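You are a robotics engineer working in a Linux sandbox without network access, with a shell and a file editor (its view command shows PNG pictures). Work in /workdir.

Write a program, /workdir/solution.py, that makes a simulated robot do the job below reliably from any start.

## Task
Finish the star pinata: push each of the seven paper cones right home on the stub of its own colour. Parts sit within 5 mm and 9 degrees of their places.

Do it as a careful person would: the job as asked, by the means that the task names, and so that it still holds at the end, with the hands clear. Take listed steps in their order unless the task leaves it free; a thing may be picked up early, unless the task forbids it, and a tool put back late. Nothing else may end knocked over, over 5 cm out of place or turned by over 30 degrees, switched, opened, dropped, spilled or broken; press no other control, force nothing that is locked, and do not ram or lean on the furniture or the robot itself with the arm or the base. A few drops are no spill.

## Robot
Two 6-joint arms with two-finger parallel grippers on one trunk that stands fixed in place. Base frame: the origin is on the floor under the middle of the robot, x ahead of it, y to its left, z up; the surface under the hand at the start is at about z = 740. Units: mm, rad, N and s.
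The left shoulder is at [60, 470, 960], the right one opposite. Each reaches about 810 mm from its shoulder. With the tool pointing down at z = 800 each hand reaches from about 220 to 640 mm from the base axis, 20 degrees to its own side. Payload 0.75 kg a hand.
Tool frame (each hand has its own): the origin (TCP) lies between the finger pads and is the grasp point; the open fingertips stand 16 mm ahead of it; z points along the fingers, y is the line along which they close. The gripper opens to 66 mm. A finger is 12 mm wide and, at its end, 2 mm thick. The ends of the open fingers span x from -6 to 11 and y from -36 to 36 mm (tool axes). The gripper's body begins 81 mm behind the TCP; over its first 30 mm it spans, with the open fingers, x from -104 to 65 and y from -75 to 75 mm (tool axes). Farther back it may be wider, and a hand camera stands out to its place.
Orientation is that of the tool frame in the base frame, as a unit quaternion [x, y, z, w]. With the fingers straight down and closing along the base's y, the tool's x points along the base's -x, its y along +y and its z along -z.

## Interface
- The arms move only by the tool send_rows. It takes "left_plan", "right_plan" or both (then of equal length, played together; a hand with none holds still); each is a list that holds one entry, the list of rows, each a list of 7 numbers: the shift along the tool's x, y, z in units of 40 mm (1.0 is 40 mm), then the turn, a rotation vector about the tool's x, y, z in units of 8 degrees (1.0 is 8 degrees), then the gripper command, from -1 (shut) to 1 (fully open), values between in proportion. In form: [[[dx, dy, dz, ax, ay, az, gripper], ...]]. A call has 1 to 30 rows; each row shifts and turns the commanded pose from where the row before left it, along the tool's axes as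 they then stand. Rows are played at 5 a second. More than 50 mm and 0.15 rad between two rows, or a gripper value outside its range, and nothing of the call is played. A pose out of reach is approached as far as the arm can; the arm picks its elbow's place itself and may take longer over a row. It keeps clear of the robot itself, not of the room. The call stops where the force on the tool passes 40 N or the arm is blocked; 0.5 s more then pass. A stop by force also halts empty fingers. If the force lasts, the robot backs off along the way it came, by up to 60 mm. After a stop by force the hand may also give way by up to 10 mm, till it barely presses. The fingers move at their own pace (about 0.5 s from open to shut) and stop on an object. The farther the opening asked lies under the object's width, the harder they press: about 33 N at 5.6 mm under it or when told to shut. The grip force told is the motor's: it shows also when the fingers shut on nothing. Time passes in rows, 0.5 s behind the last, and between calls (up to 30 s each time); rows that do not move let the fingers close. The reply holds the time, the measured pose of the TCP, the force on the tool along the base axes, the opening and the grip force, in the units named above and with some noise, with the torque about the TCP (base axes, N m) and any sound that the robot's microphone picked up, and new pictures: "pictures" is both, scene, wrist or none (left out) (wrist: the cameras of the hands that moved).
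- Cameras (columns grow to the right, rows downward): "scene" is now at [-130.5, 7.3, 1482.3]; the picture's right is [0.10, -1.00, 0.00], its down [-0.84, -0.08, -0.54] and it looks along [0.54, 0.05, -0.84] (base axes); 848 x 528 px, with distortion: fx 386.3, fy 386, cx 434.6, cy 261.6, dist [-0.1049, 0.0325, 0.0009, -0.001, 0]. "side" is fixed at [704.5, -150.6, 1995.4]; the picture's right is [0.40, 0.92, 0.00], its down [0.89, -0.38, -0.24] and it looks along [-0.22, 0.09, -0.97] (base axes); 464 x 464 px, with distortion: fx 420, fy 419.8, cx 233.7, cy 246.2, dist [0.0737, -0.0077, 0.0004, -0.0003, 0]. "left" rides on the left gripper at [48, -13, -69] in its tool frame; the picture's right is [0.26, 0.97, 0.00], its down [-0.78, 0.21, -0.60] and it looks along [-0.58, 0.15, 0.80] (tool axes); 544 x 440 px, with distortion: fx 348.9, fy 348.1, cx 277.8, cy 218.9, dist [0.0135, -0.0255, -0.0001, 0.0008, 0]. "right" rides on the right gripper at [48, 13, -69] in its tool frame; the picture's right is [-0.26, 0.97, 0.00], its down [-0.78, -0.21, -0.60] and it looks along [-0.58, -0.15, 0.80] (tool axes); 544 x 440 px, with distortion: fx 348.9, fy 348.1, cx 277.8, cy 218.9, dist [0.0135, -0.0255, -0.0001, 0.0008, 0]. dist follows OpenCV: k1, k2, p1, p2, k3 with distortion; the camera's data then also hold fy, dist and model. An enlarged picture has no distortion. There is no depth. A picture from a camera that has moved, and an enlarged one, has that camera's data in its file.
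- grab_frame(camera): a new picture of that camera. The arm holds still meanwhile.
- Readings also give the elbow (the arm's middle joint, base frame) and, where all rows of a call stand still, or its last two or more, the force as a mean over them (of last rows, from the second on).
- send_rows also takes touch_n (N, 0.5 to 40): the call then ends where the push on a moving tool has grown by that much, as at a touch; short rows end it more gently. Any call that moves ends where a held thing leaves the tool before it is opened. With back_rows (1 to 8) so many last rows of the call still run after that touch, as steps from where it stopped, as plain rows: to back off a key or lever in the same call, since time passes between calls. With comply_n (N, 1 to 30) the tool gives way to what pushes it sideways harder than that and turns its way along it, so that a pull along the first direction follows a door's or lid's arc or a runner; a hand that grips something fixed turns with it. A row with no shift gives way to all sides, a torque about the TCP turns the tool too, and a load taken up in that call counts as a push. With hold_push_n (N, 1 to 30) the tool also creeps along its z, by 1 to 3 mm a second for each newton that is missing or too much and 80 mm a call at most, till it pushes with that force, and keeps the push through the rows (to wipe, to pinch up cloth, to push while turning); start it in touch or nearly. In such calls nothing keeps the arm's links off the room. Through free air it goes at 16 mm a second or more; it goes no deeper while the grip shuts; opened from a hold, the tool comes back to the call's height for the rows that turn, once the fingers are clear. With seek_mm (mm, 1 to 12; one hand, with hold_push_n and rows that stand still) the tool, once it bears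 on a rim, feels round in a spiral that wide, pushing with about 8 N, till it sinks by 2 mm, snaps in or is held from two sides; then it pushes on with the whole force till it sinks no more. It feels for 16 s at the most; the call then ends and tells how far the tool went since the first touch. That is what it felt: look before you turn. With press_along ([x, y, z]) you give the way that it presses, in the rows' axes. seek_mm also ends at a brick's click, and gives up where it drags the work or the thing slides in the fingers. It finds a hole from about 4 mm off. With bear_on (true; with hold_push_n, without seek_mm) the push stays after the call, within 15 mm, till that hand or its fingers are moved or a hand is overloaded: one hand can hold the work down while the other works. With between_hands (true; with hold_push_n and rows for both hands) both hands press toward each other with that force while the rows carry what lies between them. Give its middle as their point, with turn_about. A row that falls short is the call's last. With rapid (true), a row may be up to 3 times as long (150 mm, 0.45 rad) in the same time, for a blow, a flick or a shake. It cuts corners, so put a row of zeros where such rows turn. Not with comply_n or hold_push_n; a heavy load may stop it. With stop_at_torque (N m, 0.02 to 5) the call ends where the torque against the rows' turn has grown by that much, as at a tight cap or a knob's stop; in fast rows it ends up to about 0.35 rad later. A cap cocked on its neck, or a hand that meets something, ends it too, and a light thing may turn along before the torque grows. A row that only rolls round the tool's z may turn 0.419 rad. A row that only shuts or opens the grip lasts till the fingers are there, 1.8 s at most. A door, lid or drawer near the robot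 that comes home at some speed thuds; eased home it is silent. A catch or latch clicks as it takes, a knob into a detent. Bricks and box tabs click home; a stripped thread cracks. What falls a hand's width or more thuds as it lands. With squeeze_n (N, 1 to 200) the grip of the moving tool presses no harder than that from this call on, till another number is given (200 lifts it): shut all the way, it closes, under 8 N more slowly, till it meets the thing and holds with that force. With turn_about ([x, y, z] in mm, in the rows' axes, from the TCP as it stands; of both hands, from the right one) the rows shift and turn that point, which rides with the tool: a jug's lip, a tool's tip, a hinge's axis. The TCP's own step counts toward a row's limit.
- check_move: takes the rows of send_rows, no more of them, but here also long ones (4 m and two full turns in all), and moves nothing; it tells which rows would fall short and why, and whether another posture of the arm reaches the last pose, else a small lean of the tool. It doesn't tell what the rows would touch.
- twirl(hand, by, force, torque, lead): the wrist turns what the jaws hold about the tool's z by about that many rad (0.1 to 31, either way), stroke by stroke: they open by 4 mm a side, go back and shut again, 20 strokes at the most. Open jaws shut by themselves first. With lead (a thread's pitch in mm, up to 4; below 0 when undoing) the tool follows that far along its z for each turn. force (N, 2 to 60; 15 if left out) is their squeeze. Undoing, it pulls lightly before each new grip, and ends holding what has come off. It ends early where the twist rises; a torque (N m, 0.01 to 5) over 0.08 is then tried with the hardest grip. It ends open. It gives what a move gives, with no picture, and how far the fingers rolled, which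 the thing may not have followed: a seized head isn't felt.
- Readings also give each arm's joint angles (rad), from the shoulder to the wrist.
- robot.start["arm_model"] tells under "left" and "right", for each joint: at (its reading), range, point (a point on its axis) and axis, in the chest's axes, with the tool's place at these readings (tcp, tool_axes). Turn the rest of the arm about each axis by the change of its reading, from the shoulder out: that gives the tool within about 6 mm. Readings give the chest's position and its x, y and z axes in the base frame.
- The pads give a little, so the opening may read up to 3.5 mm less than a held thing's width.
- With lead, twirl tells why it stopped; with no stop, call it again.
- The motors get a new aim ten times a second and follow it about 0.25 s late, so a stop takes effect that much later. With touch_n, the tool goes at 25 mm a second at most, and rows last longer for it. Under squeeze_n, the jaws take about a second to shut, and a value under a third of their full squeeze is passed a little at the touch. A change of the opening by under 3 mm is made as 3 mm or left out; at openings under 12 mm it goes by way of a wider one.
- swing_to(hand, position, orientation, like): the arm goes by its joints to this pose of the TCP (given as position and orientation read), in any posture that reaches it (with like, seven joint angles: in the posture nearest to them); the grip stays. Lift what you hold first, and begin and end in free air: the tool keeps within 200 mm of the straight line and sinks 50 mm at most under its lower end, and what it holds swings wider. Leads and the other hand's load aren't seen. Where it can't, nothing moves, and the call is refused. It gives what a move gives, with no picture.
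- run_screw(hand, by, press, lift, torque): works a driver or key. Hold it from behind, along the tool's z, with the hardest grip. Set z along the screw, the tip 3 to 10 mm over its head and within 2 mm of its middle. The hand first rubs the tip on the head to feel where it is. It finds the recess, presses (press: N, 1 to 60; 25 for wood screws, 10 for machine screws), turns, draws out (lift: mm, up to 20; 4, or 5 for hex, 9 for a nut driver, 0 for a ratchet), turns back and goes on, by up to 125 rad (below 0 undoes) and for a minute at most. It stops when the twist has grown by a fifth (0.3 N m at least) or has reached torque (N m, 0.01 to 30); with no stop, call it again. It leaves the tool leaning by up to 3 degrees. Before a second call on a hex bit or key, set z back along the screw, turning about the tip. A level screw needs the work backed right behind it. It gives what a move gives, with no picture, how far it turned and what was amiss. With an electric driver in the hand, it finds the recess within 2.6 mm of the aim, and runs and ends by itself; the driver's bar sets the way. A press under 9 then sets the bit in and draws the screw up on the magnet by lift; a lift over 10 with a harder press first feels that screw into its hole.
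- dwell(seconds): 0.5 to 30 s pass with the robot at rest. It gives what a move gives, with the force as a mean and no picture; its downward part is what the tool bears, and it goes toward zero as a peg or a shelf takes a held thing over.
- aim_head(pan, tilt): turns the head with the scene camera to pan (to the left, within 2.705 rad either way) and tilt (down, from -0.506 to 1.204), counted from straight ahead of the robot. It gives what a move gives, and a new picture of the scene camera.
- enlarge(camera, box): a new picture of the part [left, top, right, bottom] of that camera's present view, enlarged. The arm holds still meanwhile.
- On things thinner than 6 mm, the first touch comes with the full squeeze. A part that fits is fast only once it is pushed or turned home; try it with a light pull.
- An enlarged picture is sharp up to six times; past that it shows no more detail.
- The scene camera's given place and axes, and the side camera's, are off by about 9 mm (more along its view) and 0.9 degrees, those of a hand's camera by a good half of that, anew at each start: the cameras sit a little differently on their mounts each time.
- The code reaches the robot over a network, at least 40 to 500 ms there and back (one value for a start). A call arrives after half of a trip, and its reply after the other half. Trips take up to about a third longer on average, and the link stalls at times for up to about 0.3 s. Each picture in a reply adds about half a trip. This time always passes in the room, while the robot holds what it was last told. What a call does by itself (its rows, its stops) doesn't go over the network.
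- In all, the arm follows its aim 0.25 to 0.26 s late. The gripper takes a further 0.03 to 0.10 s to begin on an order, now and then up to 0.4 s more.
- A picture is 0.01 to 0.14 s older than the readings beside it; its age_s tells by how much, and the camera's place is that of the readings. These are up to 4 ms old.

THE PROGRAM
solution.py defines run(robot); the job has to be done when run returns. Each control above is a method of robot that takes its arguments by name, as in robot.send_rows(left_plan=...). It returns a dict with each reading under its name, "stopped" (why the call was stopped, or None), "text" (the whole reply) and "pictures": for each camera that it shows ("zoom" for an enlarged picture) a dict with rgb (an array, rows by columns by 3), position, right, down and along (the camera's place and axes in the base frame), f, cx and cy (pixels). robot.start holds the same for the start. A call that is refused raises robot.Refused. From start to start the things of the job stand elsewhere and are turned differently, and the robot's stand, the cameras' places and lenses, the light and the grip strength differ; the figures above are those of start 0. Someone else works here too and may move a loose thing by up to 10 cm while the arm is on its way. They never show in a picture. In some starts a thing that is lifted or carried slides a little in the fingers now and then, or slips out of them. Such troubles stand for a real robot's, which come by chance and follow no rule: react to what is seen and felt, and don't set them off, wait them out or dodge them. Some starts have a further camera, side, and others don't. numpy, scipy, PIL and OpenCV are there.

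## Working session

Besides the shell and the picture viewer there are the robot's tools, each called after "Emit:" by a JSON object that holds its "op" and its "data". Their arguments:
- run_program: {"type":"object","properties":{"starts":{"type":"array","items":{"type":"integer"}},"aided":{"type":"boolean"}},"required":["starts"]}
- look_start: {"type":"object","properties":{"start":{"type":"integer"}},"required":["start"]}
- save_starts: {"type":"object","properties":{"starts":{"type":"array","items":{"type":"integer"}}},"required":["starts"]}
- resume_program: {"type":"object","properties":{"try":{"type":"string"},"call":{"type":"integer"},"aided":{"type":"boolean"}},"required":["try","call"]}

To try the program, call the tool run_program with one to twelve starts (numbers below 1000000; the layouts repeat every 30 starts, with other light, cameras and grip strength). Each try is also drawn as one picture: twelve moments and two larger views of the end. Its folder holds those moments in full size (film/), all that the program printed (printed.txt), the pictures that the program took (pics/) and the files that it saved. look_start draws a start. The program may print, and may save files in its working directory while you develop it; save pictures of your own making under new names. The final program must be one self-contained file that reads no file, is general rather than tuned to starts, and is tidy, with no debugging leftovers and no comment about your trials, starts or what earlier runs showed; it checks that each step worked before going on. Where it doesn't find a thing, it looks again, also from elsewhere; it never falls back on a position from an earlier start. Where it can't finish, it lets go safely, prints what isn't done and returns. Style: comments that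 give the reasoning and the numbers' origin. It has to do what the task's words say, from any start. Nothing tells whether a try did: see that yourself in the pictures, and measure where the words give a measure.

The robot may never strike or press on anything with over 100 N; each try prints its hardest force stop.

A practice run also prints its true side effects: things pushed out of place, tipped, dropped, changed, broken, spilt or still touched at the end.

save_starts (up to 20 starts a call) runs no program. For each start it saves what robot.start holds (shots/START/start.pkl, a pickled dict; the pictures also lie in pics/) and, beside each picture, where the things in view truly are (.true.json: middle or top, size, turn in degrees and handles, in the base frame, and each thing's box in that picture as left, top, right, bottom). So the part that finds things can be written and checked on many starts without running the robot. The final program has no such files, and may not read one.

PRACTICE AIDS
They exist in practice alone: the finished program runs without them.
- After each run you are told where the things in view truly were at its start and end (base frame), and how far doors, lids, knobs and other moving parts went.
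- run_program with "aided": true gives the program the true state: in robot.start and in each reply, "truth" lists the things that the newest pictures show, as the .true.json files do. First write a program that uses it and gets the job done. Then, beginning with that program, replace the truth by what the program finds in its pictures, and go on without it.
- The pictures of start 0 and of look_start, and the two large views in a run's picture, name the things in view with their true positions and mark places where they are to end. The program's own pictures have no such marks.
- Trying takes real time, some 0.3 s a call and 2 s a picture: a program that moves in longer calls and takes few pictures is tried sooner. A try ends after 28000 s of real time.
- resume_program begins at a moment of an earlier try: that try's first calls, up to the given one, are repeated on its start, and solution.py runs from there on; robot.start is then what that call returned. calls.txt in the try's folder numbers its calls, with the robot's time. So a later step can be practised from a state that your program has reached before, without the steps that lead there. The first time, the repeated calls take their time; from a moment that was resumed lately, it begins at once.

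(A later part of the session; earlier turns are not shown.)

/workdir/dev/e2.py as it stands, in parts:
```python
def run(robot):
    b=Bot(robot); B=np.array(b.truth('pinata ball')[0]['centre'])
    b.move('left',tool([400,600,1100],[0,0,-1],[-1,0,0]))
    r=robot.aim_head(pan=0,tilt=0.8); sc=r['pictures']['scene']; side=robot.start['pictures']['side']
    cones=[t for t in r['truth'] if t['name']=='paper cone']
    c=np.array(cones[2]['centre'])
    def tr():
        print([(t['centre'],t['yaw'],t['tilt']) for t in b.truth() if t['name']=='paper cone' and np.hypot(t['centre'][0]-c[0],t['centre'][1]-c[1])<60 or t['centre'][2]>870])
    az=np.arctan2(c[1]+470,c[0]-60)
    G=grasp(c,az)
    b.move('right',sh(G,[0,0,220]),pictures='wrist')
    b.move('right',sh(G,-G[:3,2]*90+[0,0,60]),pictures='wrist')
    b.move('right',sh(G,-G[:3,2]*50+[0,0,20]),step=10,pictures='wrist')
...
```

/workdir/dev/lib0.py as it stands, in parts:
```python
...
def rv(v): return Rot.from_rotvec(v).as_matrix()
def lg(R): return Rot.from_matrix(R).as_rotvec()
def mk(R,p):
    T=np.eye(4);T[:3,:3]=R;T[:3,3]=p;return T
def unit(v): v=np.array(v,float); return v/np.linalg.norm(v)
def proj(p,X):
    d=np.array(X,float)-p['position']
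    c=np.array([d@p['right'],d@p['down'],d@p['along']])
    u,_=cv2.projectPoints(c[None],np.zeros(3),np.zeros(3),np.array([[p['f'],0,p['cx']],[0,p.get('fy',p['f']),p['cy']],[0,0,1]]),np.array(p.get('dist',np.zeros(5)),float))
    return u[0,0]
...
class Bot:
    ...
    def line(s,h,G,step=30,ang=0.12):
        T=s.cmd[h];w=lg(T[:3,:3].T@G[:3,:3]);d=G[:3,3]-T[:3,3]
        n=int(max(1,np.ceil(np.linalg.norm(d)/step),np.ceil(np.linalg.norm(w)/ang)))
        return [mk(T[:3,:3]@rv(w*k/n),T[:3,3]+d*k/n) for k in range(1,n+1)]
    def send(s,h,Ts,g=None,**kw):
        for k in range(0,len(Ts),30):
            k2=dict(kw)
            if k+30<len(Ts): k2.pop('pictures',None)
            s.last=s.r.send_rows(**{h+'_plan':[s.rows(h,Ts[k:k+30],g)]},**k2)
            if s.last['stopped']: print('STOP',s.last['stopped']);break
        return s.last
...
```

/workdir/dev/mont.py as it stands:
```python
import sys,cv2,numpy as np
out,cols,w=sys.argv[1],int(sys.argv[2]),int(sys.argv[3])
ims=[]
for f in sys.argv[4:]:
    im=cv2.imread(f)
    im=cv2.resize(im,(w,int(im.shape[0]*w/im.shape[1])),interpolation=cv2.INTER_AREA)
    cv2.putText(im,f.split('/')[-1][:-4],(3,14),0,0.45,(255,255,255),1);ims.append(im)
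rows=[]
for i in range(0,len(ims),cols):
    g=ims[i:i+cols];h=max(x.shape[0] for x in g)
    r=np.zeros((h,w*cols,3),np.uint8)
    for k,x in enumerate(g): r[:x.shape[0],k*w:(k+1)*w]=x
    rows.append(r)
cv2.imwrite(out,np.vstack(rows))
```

View /workdir/pics/m.png

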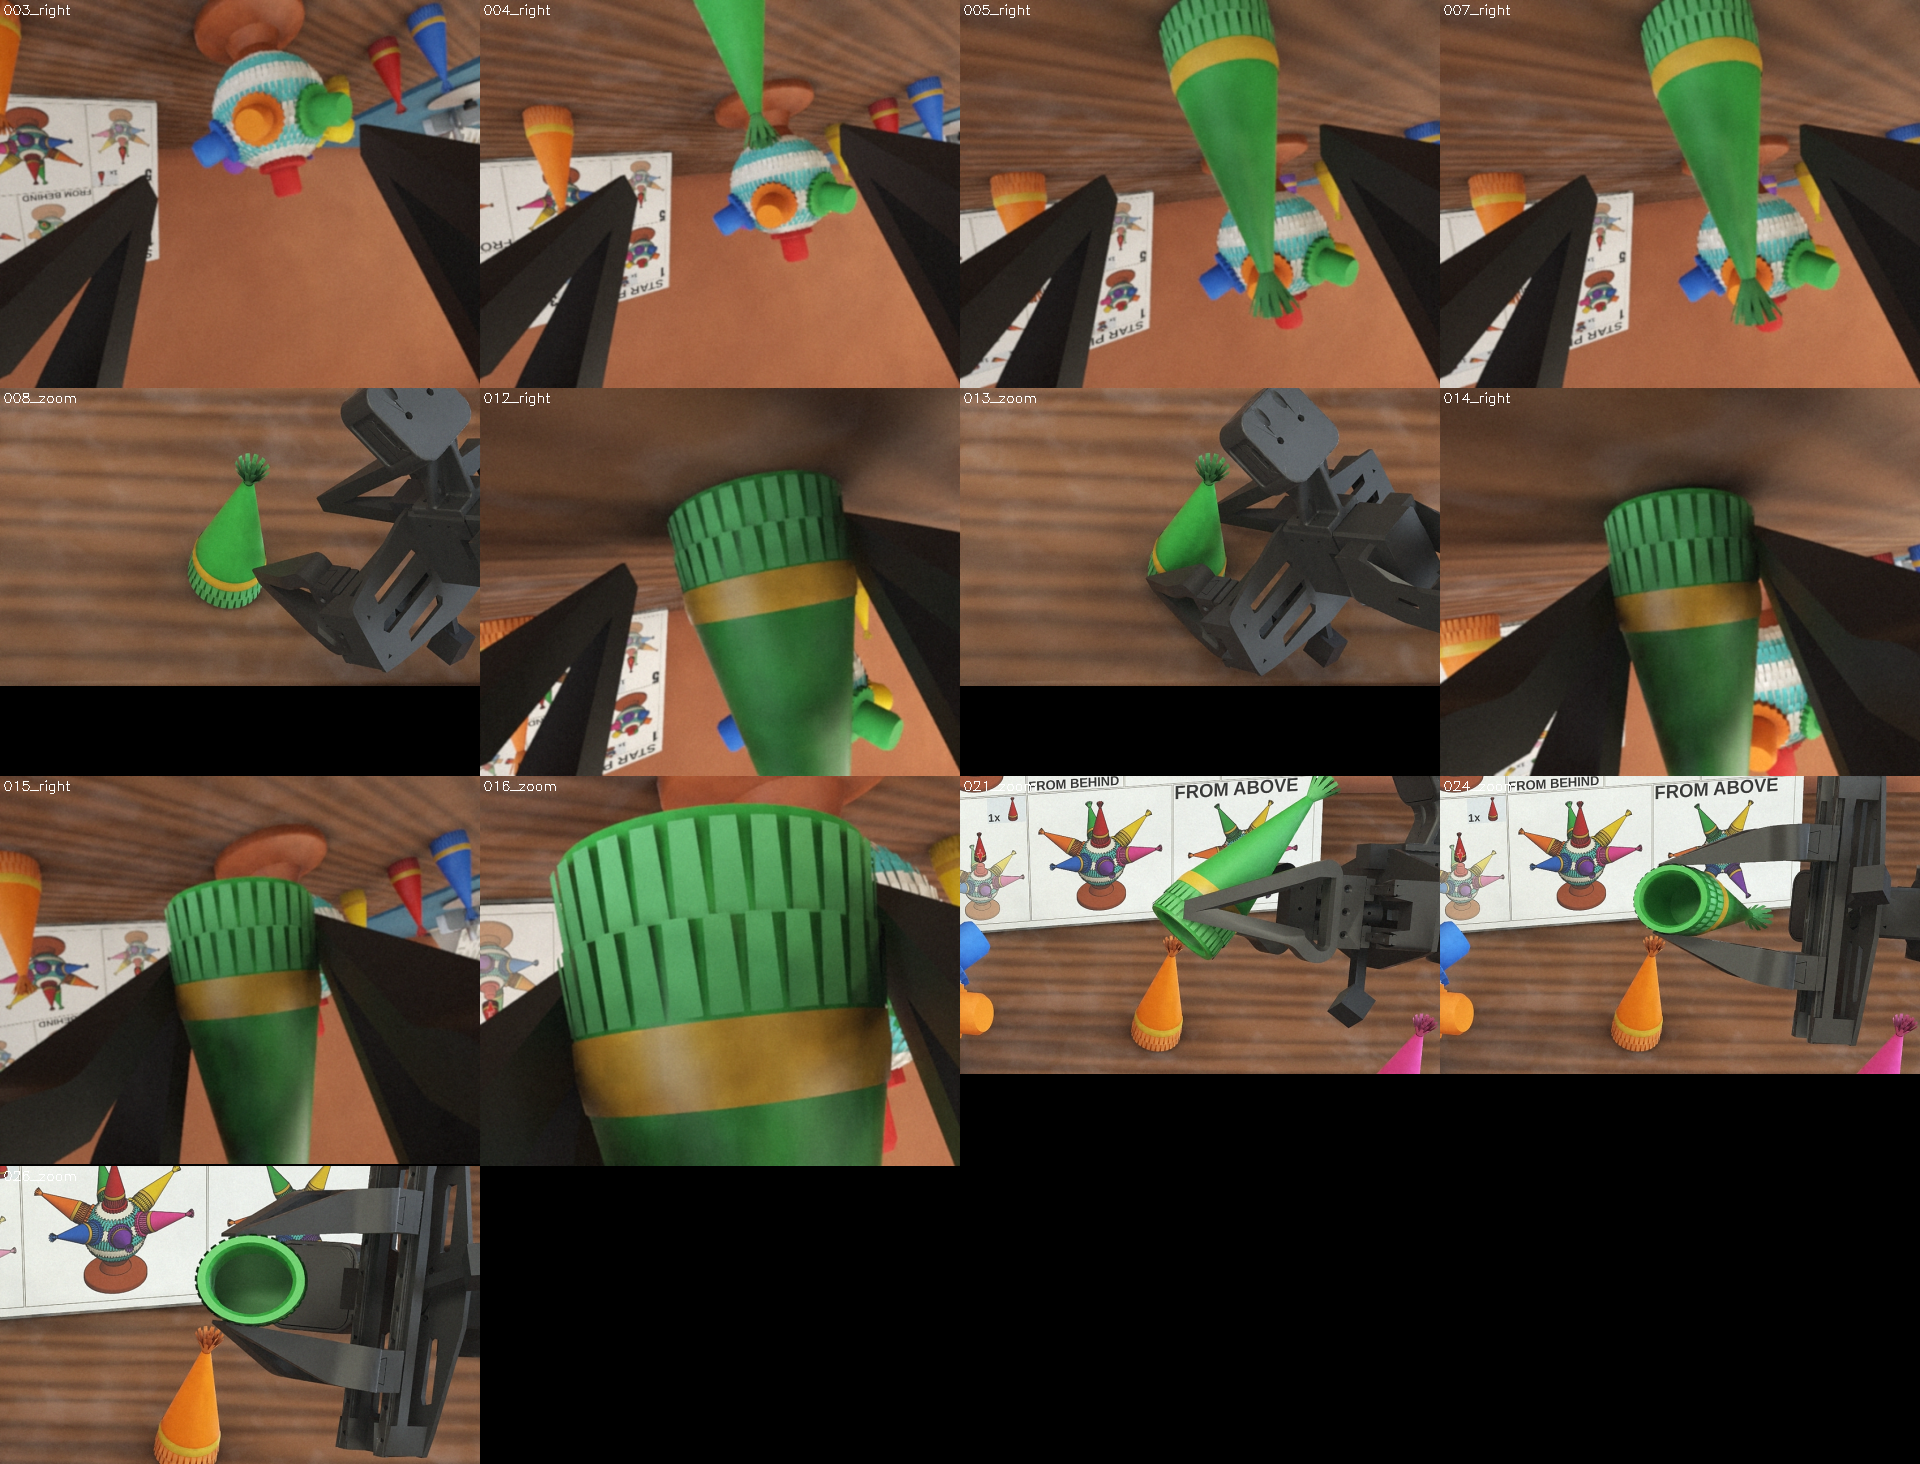

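```bash
cd /workdir
cat > dev/col.py <<'E'
import pickle,json,numpy as np,cv2,sys
sys.path.insert(0,'/workdir/dev');from lib0 import *
names='pink yellow green orange blue purple red'.split()
out={n:[] for n in names+['table']}
for s in range(30):
    d=pickle.load(open(f'/workdir/shots/{s}/start.pkl','rb'))
    T=[t for t in json.load(open(f'/workdir/shots/{s}/pics/000_side.true.json'))['things'] if t['name']=='paper cone']
    if len(T)!=7: continue
    for cam,p in d['pictures'].items():
        hsv=cv2.cvtColor(p['rgb'].astype(np.float32)/255,cv2.COLOR_RGB2HSV)
        for t in json.load(open(f'/workdir/shots/{s}/pics/000_{cam}.true.json'))['things']:
            if t['name']!='paper cone':continue
            n=names[[x['centre'] for x in T].index(t['centre'])]
            l,tp,r,b=t['box']
            if min(r-l,b-tp)<14: continue
            a=hsv[tp:b,l:r].reshape(-1,3); a=a[a[:,2]>0.2]
            if len(a)<100: continue
            ref={'pink':335,'yellow':50,'green':120,'orange':25,'blue':217,'purple':280,'red':358}[n]
            dh=(a[:,0]-ref+180)%360-180
            o=a[np.abs((a[:,0]-22))<8]
            k=np.abs(dh)<(12 if n in('red','yellow','orange') else 25)
            if n=='orange': k&=a[:,1]>np.percentile(a[:,1],72)
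            if k.sum()>40: out[n].append([ref+np.median(dh[k]),np.median(a[k,1]),np.median(a[k,2])])
            if n in('green','blue','purple') and len(o)>30: out['table'].append(np.median(o,0))
for n,v in out.items(): print(n,len(v),np.percentile(v,[0,5,50,95,100],axis=0).T.round(2).tolist())
E
python3 dev/col.py
```

```text
Traceback (most recent call last):
  File "/workdir/dev/col.py", line 14, in <module>
    l,tp,r,b=t['box']
             ~^^^^^^^
KeyError: 'box'
```

```bash
cd /workdir; sed -i "s/if t\['name'\]!='paper cone':continue/if t['name']!='paper cone' or 'box' not in t:continue/" dev/col.py; python3 dev/col.py
```

```text
pink 72 [[333.33, 339.39, 343.5, 347.88, 350.45], [0.53, 0.62, 0.69, 0.73, 0.74], [0.24, 0.45, 0.58, 0.71, 0.75]]
yellow 86 [[39.78, 41.68, 44.35, 47.64, 48.42], [0.67, 0.82, 0.88, 0.91, 0.94], [0.35, 0.57, 0.71, 0.84, 0.96]]
green 80 [[102.67, 106.26, 114.23, 118.96, 121.94], [0.55, 0.58, 0.61, 0.64, 0.66], [0.24, 0.25, 0.36, 0.46, 0.58]]
orange 77 [[16.98, 18.41, 20.75, 23.36, 27.38], [0.8, 0.86, 0.9, 0.91, 0.92], [0.27, 0.52, 0.65, 0.81, 0.85]]
blue 77 [[217.69, 219.52, 221.77, 226.09, 233.18], [0.4, 0.55, 0.67, 0.71, 0.75], [0.31, 0.34, 0.46, 0.61, 0.69]]
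purple 84 [[269.46, 275.75, 285.66, 295.71, 303.13], [0.46, 0.53, 0.58, 0.6, 0.64], [0.31, 0.33, 0.43, 0.55, 0.64]]
red 93 [[360.92, 361.6, 362.77, 363.84, 364.27], [0.63, 0.76, 0.83, 0.86, 0.87], [0.3, 0.4, 0.57, 0.72, 0.85]]
table 237 [[17.84, 19.08, 21.18, 23.42, 24.86], [0.13, 0.42, 0.52, 0.59, 0.74], [0.24, 0.28, 0.38, 0.52, 0.71]]
```

```bash
cd /workdir/dev; cat > per0.py <<'E'
from lib0 import *
import json
from scipy.optimize import least_squares
HUE={'red':(2,9,0.60),'orange':(22,9,0.76),'yellow':(46,12,0.62),'green':(118,35,0.35),'blue':(222,22,0.35),'purple':(285,27,0.33),'pink':(340,13,0.42),'gold':(39,12,0.45)}
RING=['orange','blue','purple','pink','yellow','green']
def load(f):
    p=json.load(open(f.replace('.png','.json')));p={k:(np.array(v,float) if isinstance(v,list) else v) for k,v in p.items()}
    p['rgb']=cv2.imread(f)[:,:,::-1].copy();return p
def member(rgb,c):
    hsv=cv2.cvtColor(np.ascontiguousarray(rgb,np.float32)/255,cv2.COLOR_RGB2HSV)
    h,w,s=HUE[c]
    dh=np.abs((hsv[...,0]-h+180)%360-180)
    return np.clip((w-dh)/4+.5,0,1)*np.clip((hsv[...,1]-s)/.1+.5,0,1)*np.clip((hsv[...,2]-.09)/.06,0,1)
class View:
    def __init__(s,p):
        s.rgb=p['rgb'].astype(np.float32);s.T=mk(Rot.from_matrix(np.c_[p['right'],p['down'],p['along']]).as_matrix(),p['position'])
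        s.f=np.array([p['f'],p.get('fy',p['f'])]);s.c=np.array([p['cx'],p['cy']]);s.k=p.get('dist',np.zeros(5))
    def px(s,X,T=None):
        T=s.T if T is None else T
        c=(X-T[:3,3])@T[:3,:3];x=c[...,0]/c[...,2];y=c[...,1]/c[...,2];r=x*x+y*y;k=s.k
        g=1+k[0]*r+k[1]*r*r
        return np.stack([x*g+2*k[2]*x*y+k[3]*(r+2*x*x),y*g+k[2]*(r+2*y*y)+2*k[3]*x*y],-1)*s.f+s.c
def frame(a):
    a=unit(a);x=unit(np.cross(a,[0.3,1,0.01]));return np.c_[x,np.cross(a,x),a]
def edges(v,u,n,col,R,flip=False):
    t=np.arange(-R-6,R+7.);tn=np.c_[-n[:,1],n[:,0]]
    P=0
    for o in(-1.5,0,1.5):
        g=(u[:,None]+n[:,None]*t[None,:,None]+o*tn[:,None]).astype(np.float32)
        P=P+cv2.remap(v.rgb,g[...,0],g[...,1],cv2.INTER_LINEAR,borderMode=cv2.BORDER_REPLICATE)/3
    m=member(P,col)
    cs=np.c_[np.zeros(len(m)),np.cumsum(m,1)];i=np.arange(6,2*R+7)
    sc=(cs[:,i]-cs[:,i-5]-cs[:,i+6]+cs[:,i+1])/5
    k=np.argmax(sc-0.25*np.abs(t[i])/R,1);ok=sc[np.arange(len(k)),k]>0.4
    k=k+6;a=np.arange(len(k))[:,None]
    pos=t[k].copy()
    for it in range(2):
        k=np.clip(np.round(pos+R+6).astype(int),4,2*R+8)
        W=P[a,k[:,None]+np.arange(-4,5)]
        ci=W[:,:2].mean(1);co=W[:,-2:].mean(1);d=ci-co
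        al=np.clip(((W[:,2:7]-co[:,None])*d[:,None]).sum(2)/((d*d).sum(1)[:,None]+1e-6),-.1,1.1)
        pos=t[k]-2.5+al.sum(1)
    e=u+n*pos[:,None];H,Wd=v.rgb.shape[:2]
    ok&=(e[:,0]>4)&(e[:,1]>4)&(e[:,0]<Wd-5)&(e[:,1]<H-5)&(np.linalg.norm(d,axis=1)>14)
    return e,ok,co
def side(p0,p1,eye,n,lo=.1,hi=.9):
    ta=(p0[1]-p1[1])/(p1[0]-p0[0]);c=(p0[1]-ta*(eye[2]-p0[0]))/np.hypot(*eye[:2])
    if abs(c)>.95:return np.zeros(0),np.zeros(0)
    f=np.arctan2(eye[1],eye[0])+np.repeat([-1,1],n)*np.arccos(c)
    return np.tile(np.linspace(lo,hi,n),2),f
def pt(sr,f): return np.c_[sr[1]*np.cos(f),sr[1]*np.sin(f),sr[0]+0*f]
def samples(feats,eye):
    """feats: (kind,colour,names...) -> list of (fn(shape)->X, tangent, outward, colour, tag)"""
    out=[]
    for kind,col,tag,fn,arg in feats:
        if kind=='side':
            p0,p1=fn(S0);t,f=side(p0,p1,eye,*arg)
            if not len(t):continue
            g=lambda S,t=t,f=f,fn=fn:pt(np.outer(fn(S)[0],1-t)+np.outer(fn(S)[1],t),f)
            out.append((g,pt(p1,f)-pt(p0,f),pt((0,1),f),col,tag))
        else:
            p=fn(S0);f=np.arange(arg[0])*2*np.pi/arg[0];X=pt(p,f);E=eye-X;E/=np.linalg.norm(E,axis=1)[:,None]
            n1=pt((np.sin(arg[1]),np.cos(arg[1])),f);n2=pt((np.sin(arg[2]),np.cos(arg[2])),f)
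            if kind=='rim': k=(n1*E).sum(1)*(n2*E).sum(1)<0;o=n1+n2
            else: k=(n1*E).sum(1)>.3;o=n2
            f=f[k]
            if len(f): out.append((lambda S,f=f,fn=fn:pt(fn(S),f),pt((0,1),f+np.pi/2),o[k],col,tag))
    return out
S0={}
d=np.radians
def stubf(c):
    L='Lt' if c=='red' else 'L'
    return [('side',c,'side',lambda S:((S[L]-S['ls'],S['r']),(S[L]-S['lc'],S['r2'])),(8,)),
     ('side',c,'cham',lambda S:((S[L]-S['lc'],S['r2']),(S[L],S['rt'])),(3,.25,.8)),
     ('rim',c,'tip',lambda S:(S[L],S['rt']),(40,d(20),d(90))),
     ('rim',c,'sh',lambda S:(S[L]-S['lc'],S['r2']),(40,0,d(20))),
     ('rim',c,'ros',lambda S:(S[L]-S['lr'],S['rr']),(41,0,d(90))),
     ('rim',c,'ros2',lambda S:(S[L]-S['lr2'],S['rr']),(41,d(-90),0))]
def conef(c):
    return [('side',c,'cone',lambda S:((32,S['c0']),(100,S['c1'])),(20,.03,.95)),
     ('side',c,'collar',lambda S:((2,S['f0']),(18,S['f1'])),(8,)),
     ('rim',c,'mouth',lambda S:(0,S['m']),(48,d(-90),0)),
     ('mark','gold','b0',lambda S:(S['b0'],S['rb0']),(48,0,d(-90))),
     ('mark','gold','b1',lambda S:(S['b1'],S['rb1']),(48,d(8),d(90))),
     ('side','gold','band',lambda S:((S['b0'],S['rb0']),(S['b1'],S['rb1'])),(3,.3,.7))]
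def stubM(c,S):
    if c=='red':return np.eye(3)
    a=d(60*RING.index(c)+180);e=d(S['e']);return rv([0,0,a])@rv([0,np.pi/2-e,0])
def collect(v,T,parts,R):
    obs=[]
    for Mf,feats in parts:
        W=T[:3,:3]@Mf(S0);eye=W.T@(v.T[:3,3]-T[:3,3])
        for g,tg,o,col,tag in samples(feats,eye):
            X=g(S0)@W.T+T[:3,3];u=v.px(X);tt=v.px(X+.01*tg@W.T)-u;n=np.c_[-tt[:,1],tt[:,0]];n/=np.linalg.norm(n,axis=1)[:,None]
            n*=np.sign(((v.px(X+.01*o@W.T)-u)*n).sum(1))[:,None]
            e,ok,co=edges(v,u,n,col,R)
            obs.append((Mf,g,e,n,ok,tag,u,col))
    return obs
def resid(v,T,obs,S):
    return np.concatenate([((v.px(g(S)@(T[:3,:3]@Mf(S)).T+T[:3,3])-e)*n).sum(1)[ok] for Mf,g,e,n,ok,tag,u,col in obs])
def upd(T,x): return mk(rv(x[3:6]/100)@T[:3,:3],T[:3,3]+x[:3])
def draw(v,obs,z=2):
    im=cv2.resize(v.rgb.astype(np.uint8)[:,:,::-1],None,fx=z,fy=z,interpolation=cv2.INTER_CUBIC)
    for Mf,g,e,n,ok,tag,u,col in obs:
        for a,b,k in zip(u,e,ok):
            cv2.circle(im,tuple(int(x) for x in (a+.5)*z),1,(255,255,255) if k else (0,0,0),-1)
            if k: cv2.line(im,tuple(int(x) for x in (a+.5)*z),tuple(int(x) for x in (b+.5)*z),(255,255,0))
    return im
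def fit(items,free,Rs,fix=None):
    for R in Rs:
        O=[collect(v,T,parts,R) for v,T,parts in items]
        def res(x):
            S=dict(S0)
            for k,val in zip(free,x[6*len(items):]):S[k]+=val
            r=[resid(v,upd(T,x[6*i:]),O[i],S) for i,(v,T,_) in enumerate(items)]
            return np.concatenate(r+[x*0.03]+([fix(S)] if fix else []))
        x=least_squares(res,np.zeros(6*len(items)+len(free)),loss='cauchy',f_scale=max(.6,R/6),max_nfev=25).x
        for i,it in enumerate(items): it[1]=upd(it[1],x[6*i:])
        for k,val in zip(free,x[6*len(items):]):S0[k]+=val
    return [collect(v,T,parts,R) for v,T,parts in items]
S0.update(e=25,L=100,Lt=100,ls=28,lc=8,r=17,r2=17,rt=14,lr=31,lr2=36,rr=28,c0=19.5,c1=3.5,f0=22,f1=21.3,m=21,b0=20,b1=28,rb0=21.3,rb1=21)
BALL=[((lambda S,c=c:stubM(c,S)),stubf(c)) for c in RING+['red']]
def CONE(c): return [(lambda S:np.eye(3),conef(c))]
E
cat > cal1.py <<'E'
from per0 import *
P='/workdir/runs/'
T=mk(rv([0,0,d(63)]),[407,12,860])
items=[[View(load(P+f)),T.copy(),BALL] for f in['004_start3/pics/003_zoom.png','004_start3/pics/006_zoom.png','005_start3/pics/014_right.png','005_start3/pics/012_right.png']]
O=[collect(v,T,p,10) for v,T,p in items]
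for i in range(4):cv2.imwrite(f'/workdir/pics/a{i}.png',draw(items[i][0],O[i],1))
E
python3 cal1.py; python3 mont.py ../pics/m.png 4 480 ../pics/a[0-3].png
```

```text
(no output)
```

View /workdir/pics/m.png

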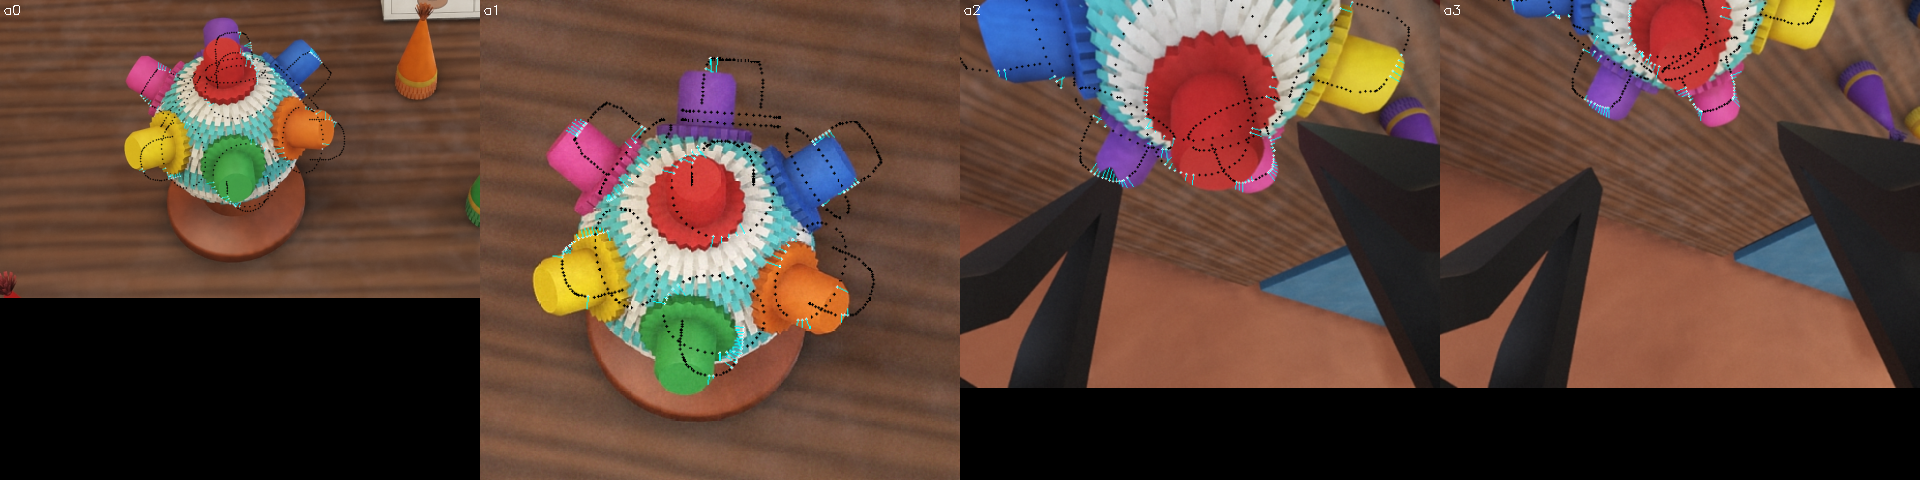

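```bash
cd /workdir/dev; cat > cal1.py <<'E'
from per0 import *
P='/workdir/runs/'
T=mk(rv([0,0,d(63)]),[407,12,860]);T2=mk(rv([0,0,d(59)]),[504,33,860])
items=[[View(load(P+f)),T.copy(),BALL] for f in['004_start3/pics/003_zoom.png','004_start3/pics/006_zoom.png','005_start3/pics/014_right.png','005_start3/pics/012_right.png']]
items+=[[View(load(P+f)),T2.copy(),BALL] for f in['006_start2/pics/003_right.png','006_start2/pics/004_right.png']]
fit(items,[],[45,40,30,20,12])
def fix(S):
    e=d(S['e']);return np.array([100*(max(S['L']*np.cos(e)+S['rt']*np.sin(e),(S['L']-S['lc'])*np.cos(e)+S['r2']*np.sin(e))-98.5)])
O=fit(items,['e','L','Lt','r','r2','rt','lc','lr','lr2','rr'],[10,6,6,4,4,3,3],fix)
print({k:round(v,2) for k,v in S0.items()})
for i,(v,T,_) in enumerate(items):
    cv2.imwrite(f'/workdir/pics/a{i}.png',draw(v,O[i],2));print(T[:3,3],np.degrees(lg(T[:3,:3])),np.median(np.abs(resid(v,T,O[i],S0))))
S=S0;e=d(S['e']);print('y',2*(S['L']*np.cos(e)*.866+S['rt']*np.sqrt(1-(np.cos(e)*.866)**2)))
E
python3 cal1.py; python3 mont.py ../pics/m.png 2 900 ../pics/a[0124].png
```

```text
{'e': np.float64(21.94), 'L': np.float64(100.74), 'Lt': np.float64(100.3), 'ls': 28, 'lc': np.float64(5.1), 'r': np.float64(16.38), 'r2': np.float64(16.38), 'rt': np.float64(13.53), 'lr': np.float64(31.97), 'lr2': np.float64(38.44), 'rr': np.float64(26.56), 'c0': 19.5, 'c1': 3.5, 'f0': 22, 'f1': 21.3, 'm': 21, 'b0': 20, 'b1': 28, 'rb0': 21.3, 'rb1': 21}
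[412.73  22.6  875.15] [-0.27 -1.18 62.9 ] 0.21905374526978758
[399.44  26.17 852.76] [ 0.44  0.29 63.24] 0.2744040489196812
[413.76  28.31 856.98] [ 1.56 -1.38 61.5 ] 0.19711041450500816
[414.38  29.91 857.7 ] [ 1.56 -1.32 61.53] 0.13166809082031256
[498.21  36.97 854.76] [-1.52  0.4  60.18] 0.2516773939132494
[484.8   49.34 854.  ] [-0.22  0.7  61.55] 0.24258089065553096
y 177.96660886976437
```

View /workdir/pics/m.png

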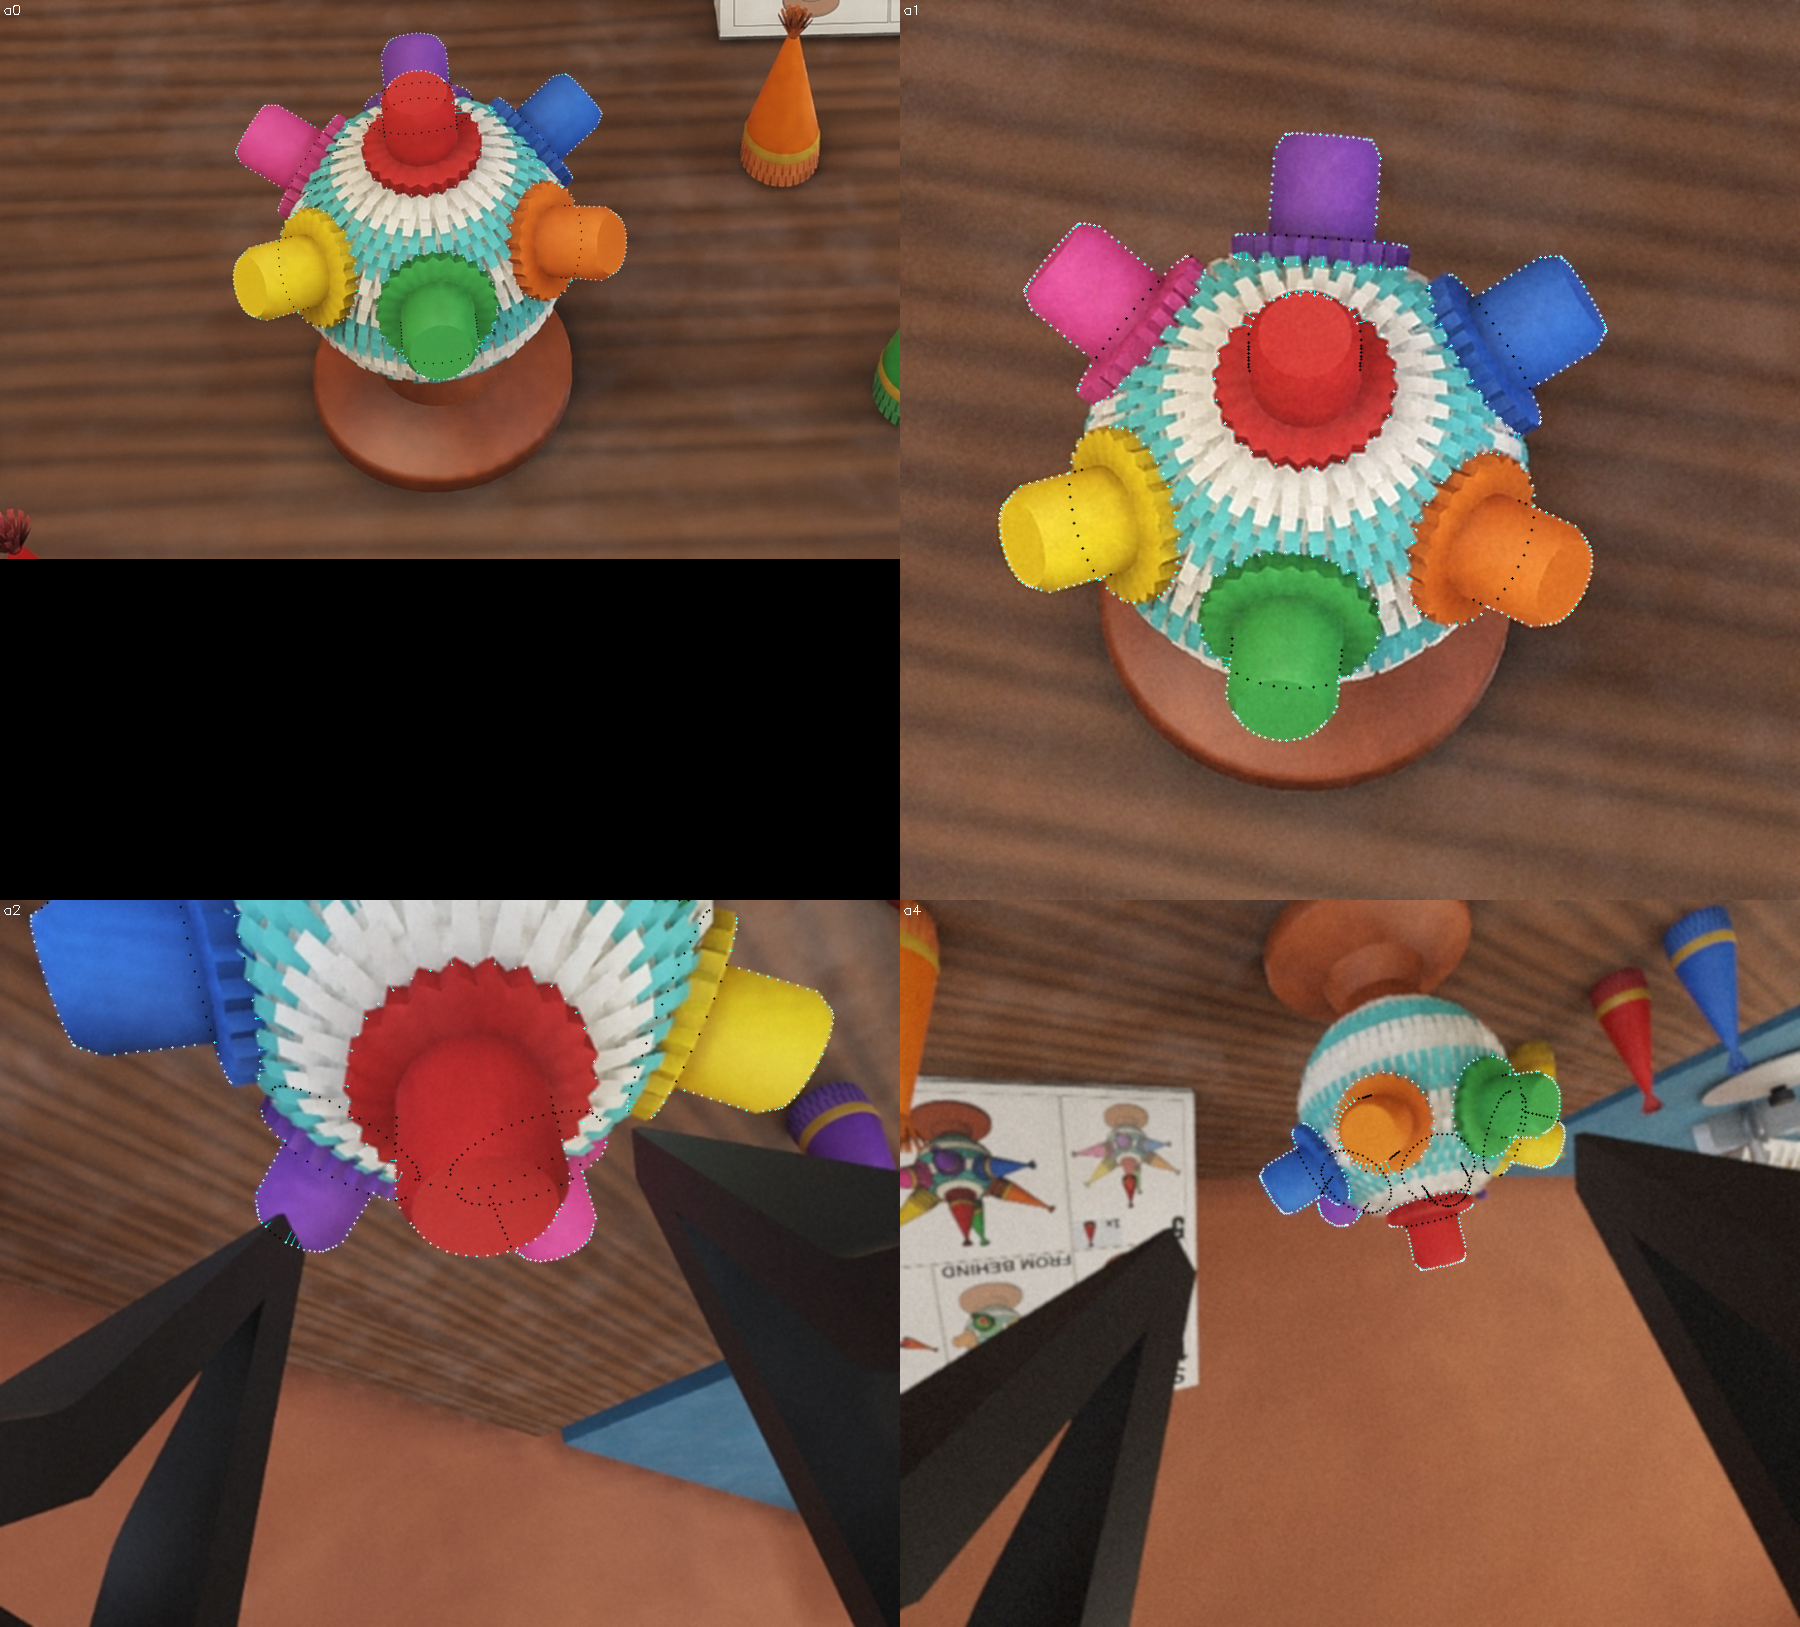

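```bash
cd /workdir/dev; cat >> per0.py <<'E'
S0.update(e=22,L=100.6,Lt=100.6,r=16.4,r2=16.4,rt=13.5,lc=5.1,lr=32,lr2=38.4,rr=26.6)
E
cat > cal2.py <<'E'
from per0 import *
P='/workdir/runs/'
def it(f,c,p,R=np.eye(3)): return [View(load(P+f)),mk(R,p),CONE(c)]
def blobinit(I,c,win=150):
    v,T,_=I;m=(member(v.rgb,c)>.5).astype(np.uint8);n,l,st,ce=cv2.connectedComponentsWithStats(m)
    u=v.px(T[:3,3]+[0,0,50]);k=1+np.argmax(st[1:,4]*(np.linalg.norm(ce[1:]-u,axis=1)<win))
    D=np.linalg.norm(T[:3,3]+[0,0,50]-v.T[:3,3]);T[:3,3]+=v.T[:3,:2]@((ce[k]-u)/v.f*D)
items=[it('004_start3/pics/004_zoom.png','red',[269,190,740]),it('004_start3/pics/003_zoom.png','orange',[540,-192,740]),it('006_start2/pics/008_zoom.png','green',[323,-171,740]),
 it('006_start2/pics/005_right.png','green',[313,-161,740]),it('006_start2/pics/007_right.png','green',[313,-161,740]),it('006_start2/pics/012_right.png','green',[313,-161,740]),it('006_start2/pics/003_right.png','blue',[389,272,740]),it('006_start2/pics/004_right.png','orange',[576,-221,740])]
for i,c in[(0,'red'),(1,'orange'),(2,'green'),(6,'blue'),(7,'orange')]:blobinit(items[i],c)
fit(items,[],[40,30,20,12])
def fix(S): return np.array([100*(S['f0']-22.2)])
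O=fit(items,['c0','c1','f0','f1','m','b0','b1','rb0','rb1'],[10,6,6,4,4,3,3],fix)
print({k:round(float(v),2) for k,v in S0.items()})
for i,(v,T,_) in enumerate(items):
    cv2.imwrite(f'/workdir/pics/a{i}.png',draw(v,O[i],2));print(T[:3,3],T[:3,2],np.median(np.abs(resid(v,T,O[i],S0))))
E
python3 cal2.py; python3 mont.py ../pics/m.png 2 800 ../pics/a[0235].png
```

```text
{'e': 22.0, 'L': 100.6, 'Lt': 100.6, 'ls': 28.0, 'lc': 5.1, 'r': 16.4, 'r2': 16.4, 'rt': 13.5, 'lr': 32.0, 'lr2': 38.4, 'rr': 26.6, 'c0': 18.67, 'c1': 2.59, 'f0': 22.2, 'f1': 21.99, 'm': 22.03, 'b0': 18.86, 'b1': 26.62, 'rb0': 21.67, 'rb1': 20.83}
[262.47 192.18 787.08] [-0.02 -0.01  1.  ] 0.20979523658751506
[ 504.7  -169.27  808.66] [-0.05  0.    1.  ] 0.8196890354156434
[ 313.09 -165.02  773.55] [-0.01  0.02  1.  ] 0.5949767827987948
[ 309.68 -167.39  745.45] [ 0. -0.  1.] 0.22458517551421758
[ 309.68 -167.34  745.79] [ 0. -0.  1.] 0.2054157257080188
[ 311.34 -166.34  744.53] [ 0.   -0.01  1.  ] 0.7044994831085187
[373.09 241.21 745.84] [-0.02 -0.02  1.  ] 0.5820463895797711
[ 508.81 -214.08  808.18] [ 0.06  0.06 -1.  ] 0.25158625841140714
```

View /workdir/pics/m.png

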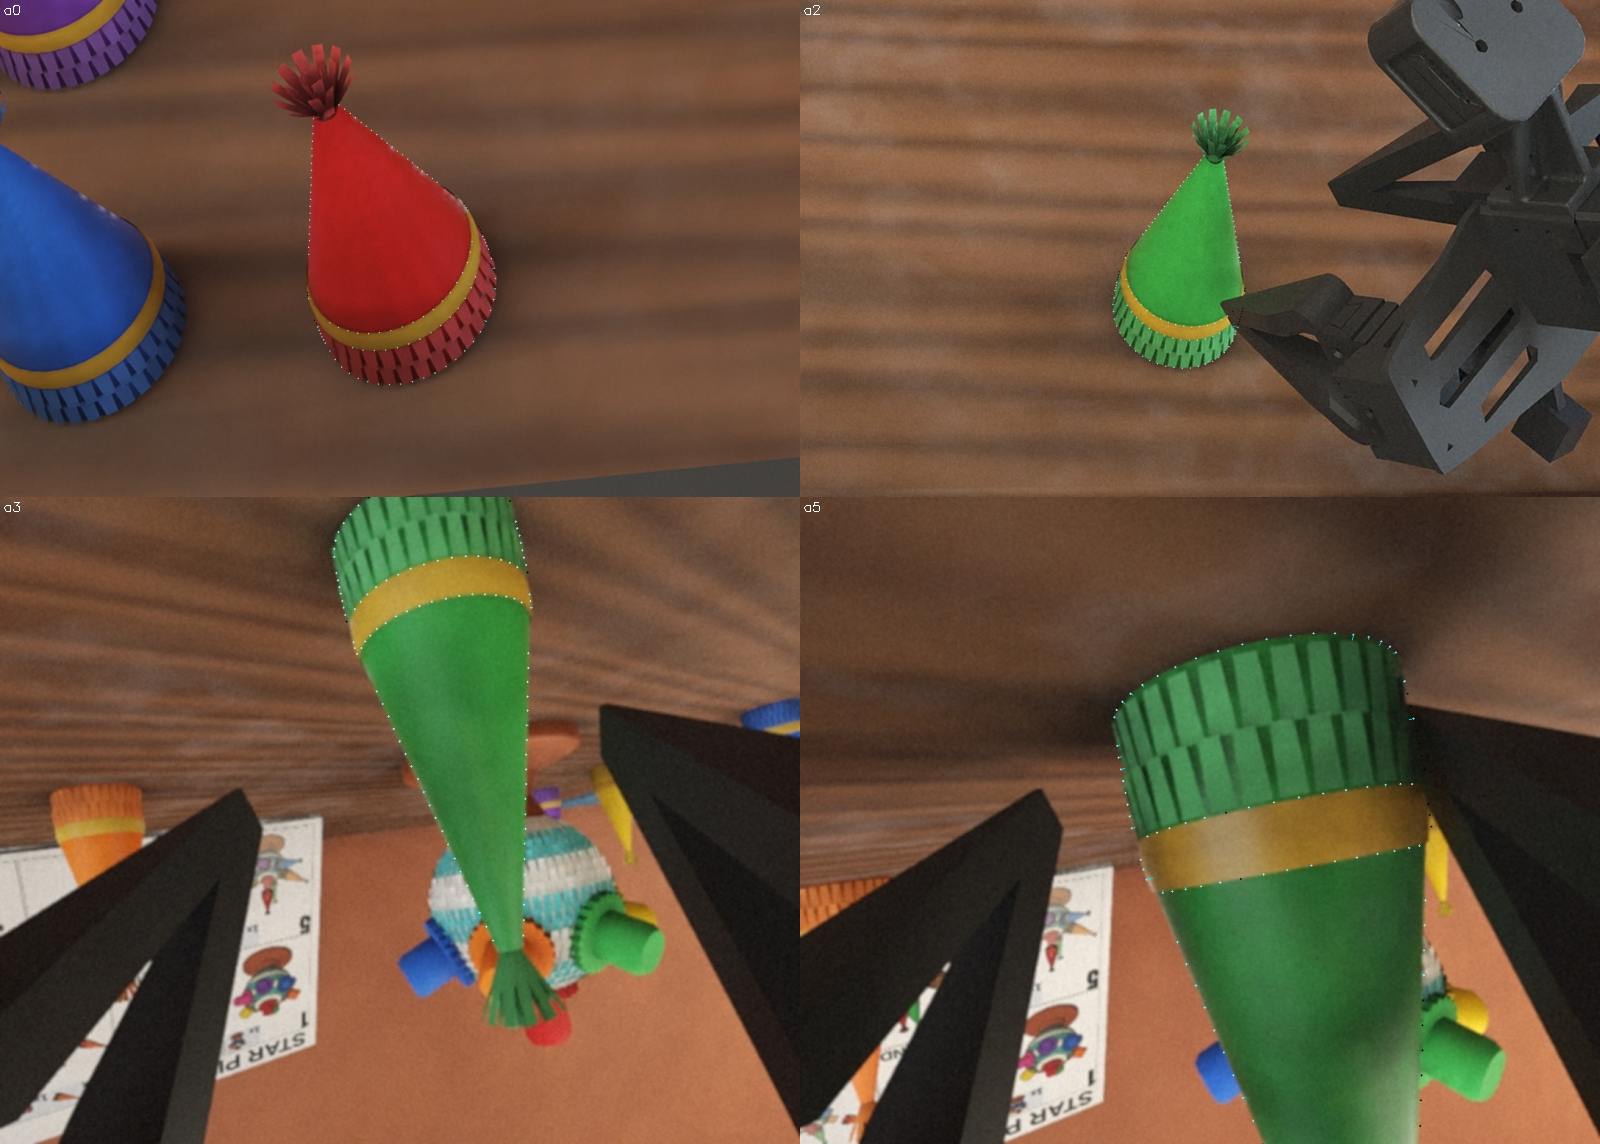

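```bash
cd /workdir/dev; cat > cal3.py <<'E'
from per0 import *
P='/workdir/runs/'
S0.update(c0=18.67,c1=2.59,f0=22.2,f1=22,m=22,b0=18.9,b1=26.6,rb0=21.7,rb1=20.8)
cones=dict(zip('pink yellow green orange blue purple red'.split(),[(376,-346),(330,452),(371,-235),(540,-192),(267,273),(366,301),(269,190)]))
B=mk(rv([0,0,d(63)]),[407,12,858.5])
V=[View(load(P+'004_start3/pics/'+f)) for f in['003_zoom.png','004_zoom.png','002_scene.png']]
ct=lambda c:mk(np.eye(3),list(cones[c])+[740])
fixed=[(V[0],B,BALL),(V[0],ct('orange'),CONE('orange')),(V[1],ct('red'),CONE('red')),(V[1],ct('blue'),CONE('blue'))]+[(V[2],ct(c),CONE(c)) for c in('pink','yellow','green')]
items=[[View(load(P+f)),mk(np.eye(3),[310,-167,745]),CONE('green')] for f in['006_start2/pics/005_right.png','006_start2/pics/007_right.png','006_start2/pics/012_right.png']]
E_=mk(rv(d(np.array([-.27,-1.18,-.1]))),[0,0,0]);E_[:3,3]=np.array([412.7,22.6,875.15])-E_[:3,:3]@B[:3,3]
free=['c0','c1','f0','f1','m','b0','b1','rb0','rb1']
for k,R in enumerate([40,30,20,12,10,8,6,4,4,3,3]):
    O=[collect(v,E_@T,p,max(3,R//5) if v is V[2] else R) for v,T,p in fixed]+[collect(v,T,p,min(R,10)) for v,T,p in items]
    def res(x):
        S=dict(S0)
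        if k>3:
            for n,val in zip(free,x[24:]):S[n]+=val
        E2=upd(E_,x)
        return np.concatenate([resid(v,E2@T,O[i],S) for i,(v,T,_) in enumerate(fixed)]+[resid(v,upd(T,x[6+6*i:]),O[len(fixed)+i],S) for i,(v,T,_) in enumerate(items)]+[x*.03])
    x=least_squares(res,np.zeros(24+len(free)),loss='cauchy',f_scale=max(.6,R/6),max_nfev=25).x
    E_=upd(E_,x)
    for i,it in enumerate(items):it[1]=upd(it[1],x[6+6*i:])
    for n,val in zip(free,x[24:]):S0[n]+=val
print({k:round(float(S0[k]),2) for k in free},E_@B,np.degrees(lg(E_[:3,:3])))
for i,(v,T,p) in enumerate(fixed):print(np.median(np.abs(resid(v,E_@T,O[i],S0))))
for i,(v,T,p) in enumerate(items):print(T[:3,3],T[:3,2],np.median(np.abs(resid(v,T,O[i+len(fixed)],S0))))
E
python3 cal3.py
```

```text
{'c0': 20.0, 'c1': 4.01, 'f0': 23.16, 'f1': 23.0, 'm': 22.61, 'b0': 19.92, 'b1': 28.06, 'rb0': 22.38, 'rb1': 21.55} [[  0.46  -0.89  -0.02 414.67]
 [  0.89   0.46  -0.01  22.51]
 [  0.02  -0.02   1.   873.22]
 [  0.     0.     0.     1.  ]] [ 0.38 -1.34 -0.11]
0.6340884118645082
0.14784661781482214
0.6231751431661042
0.15938034776057147
0.3420754320033091
0.6711921829623045
0.12181351998002705
[ 313.22 -163.51  741.17] [0.01 0.01 1.  ] 0.17756792968387158
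[ 313.21 -163.49  741.59] [0.01 0.01 1.  ] 0.18449423615754418
[ 313.71 -163.47  742.84] [ 0.01 -0.    1.  ] 0.22800211110412283
```

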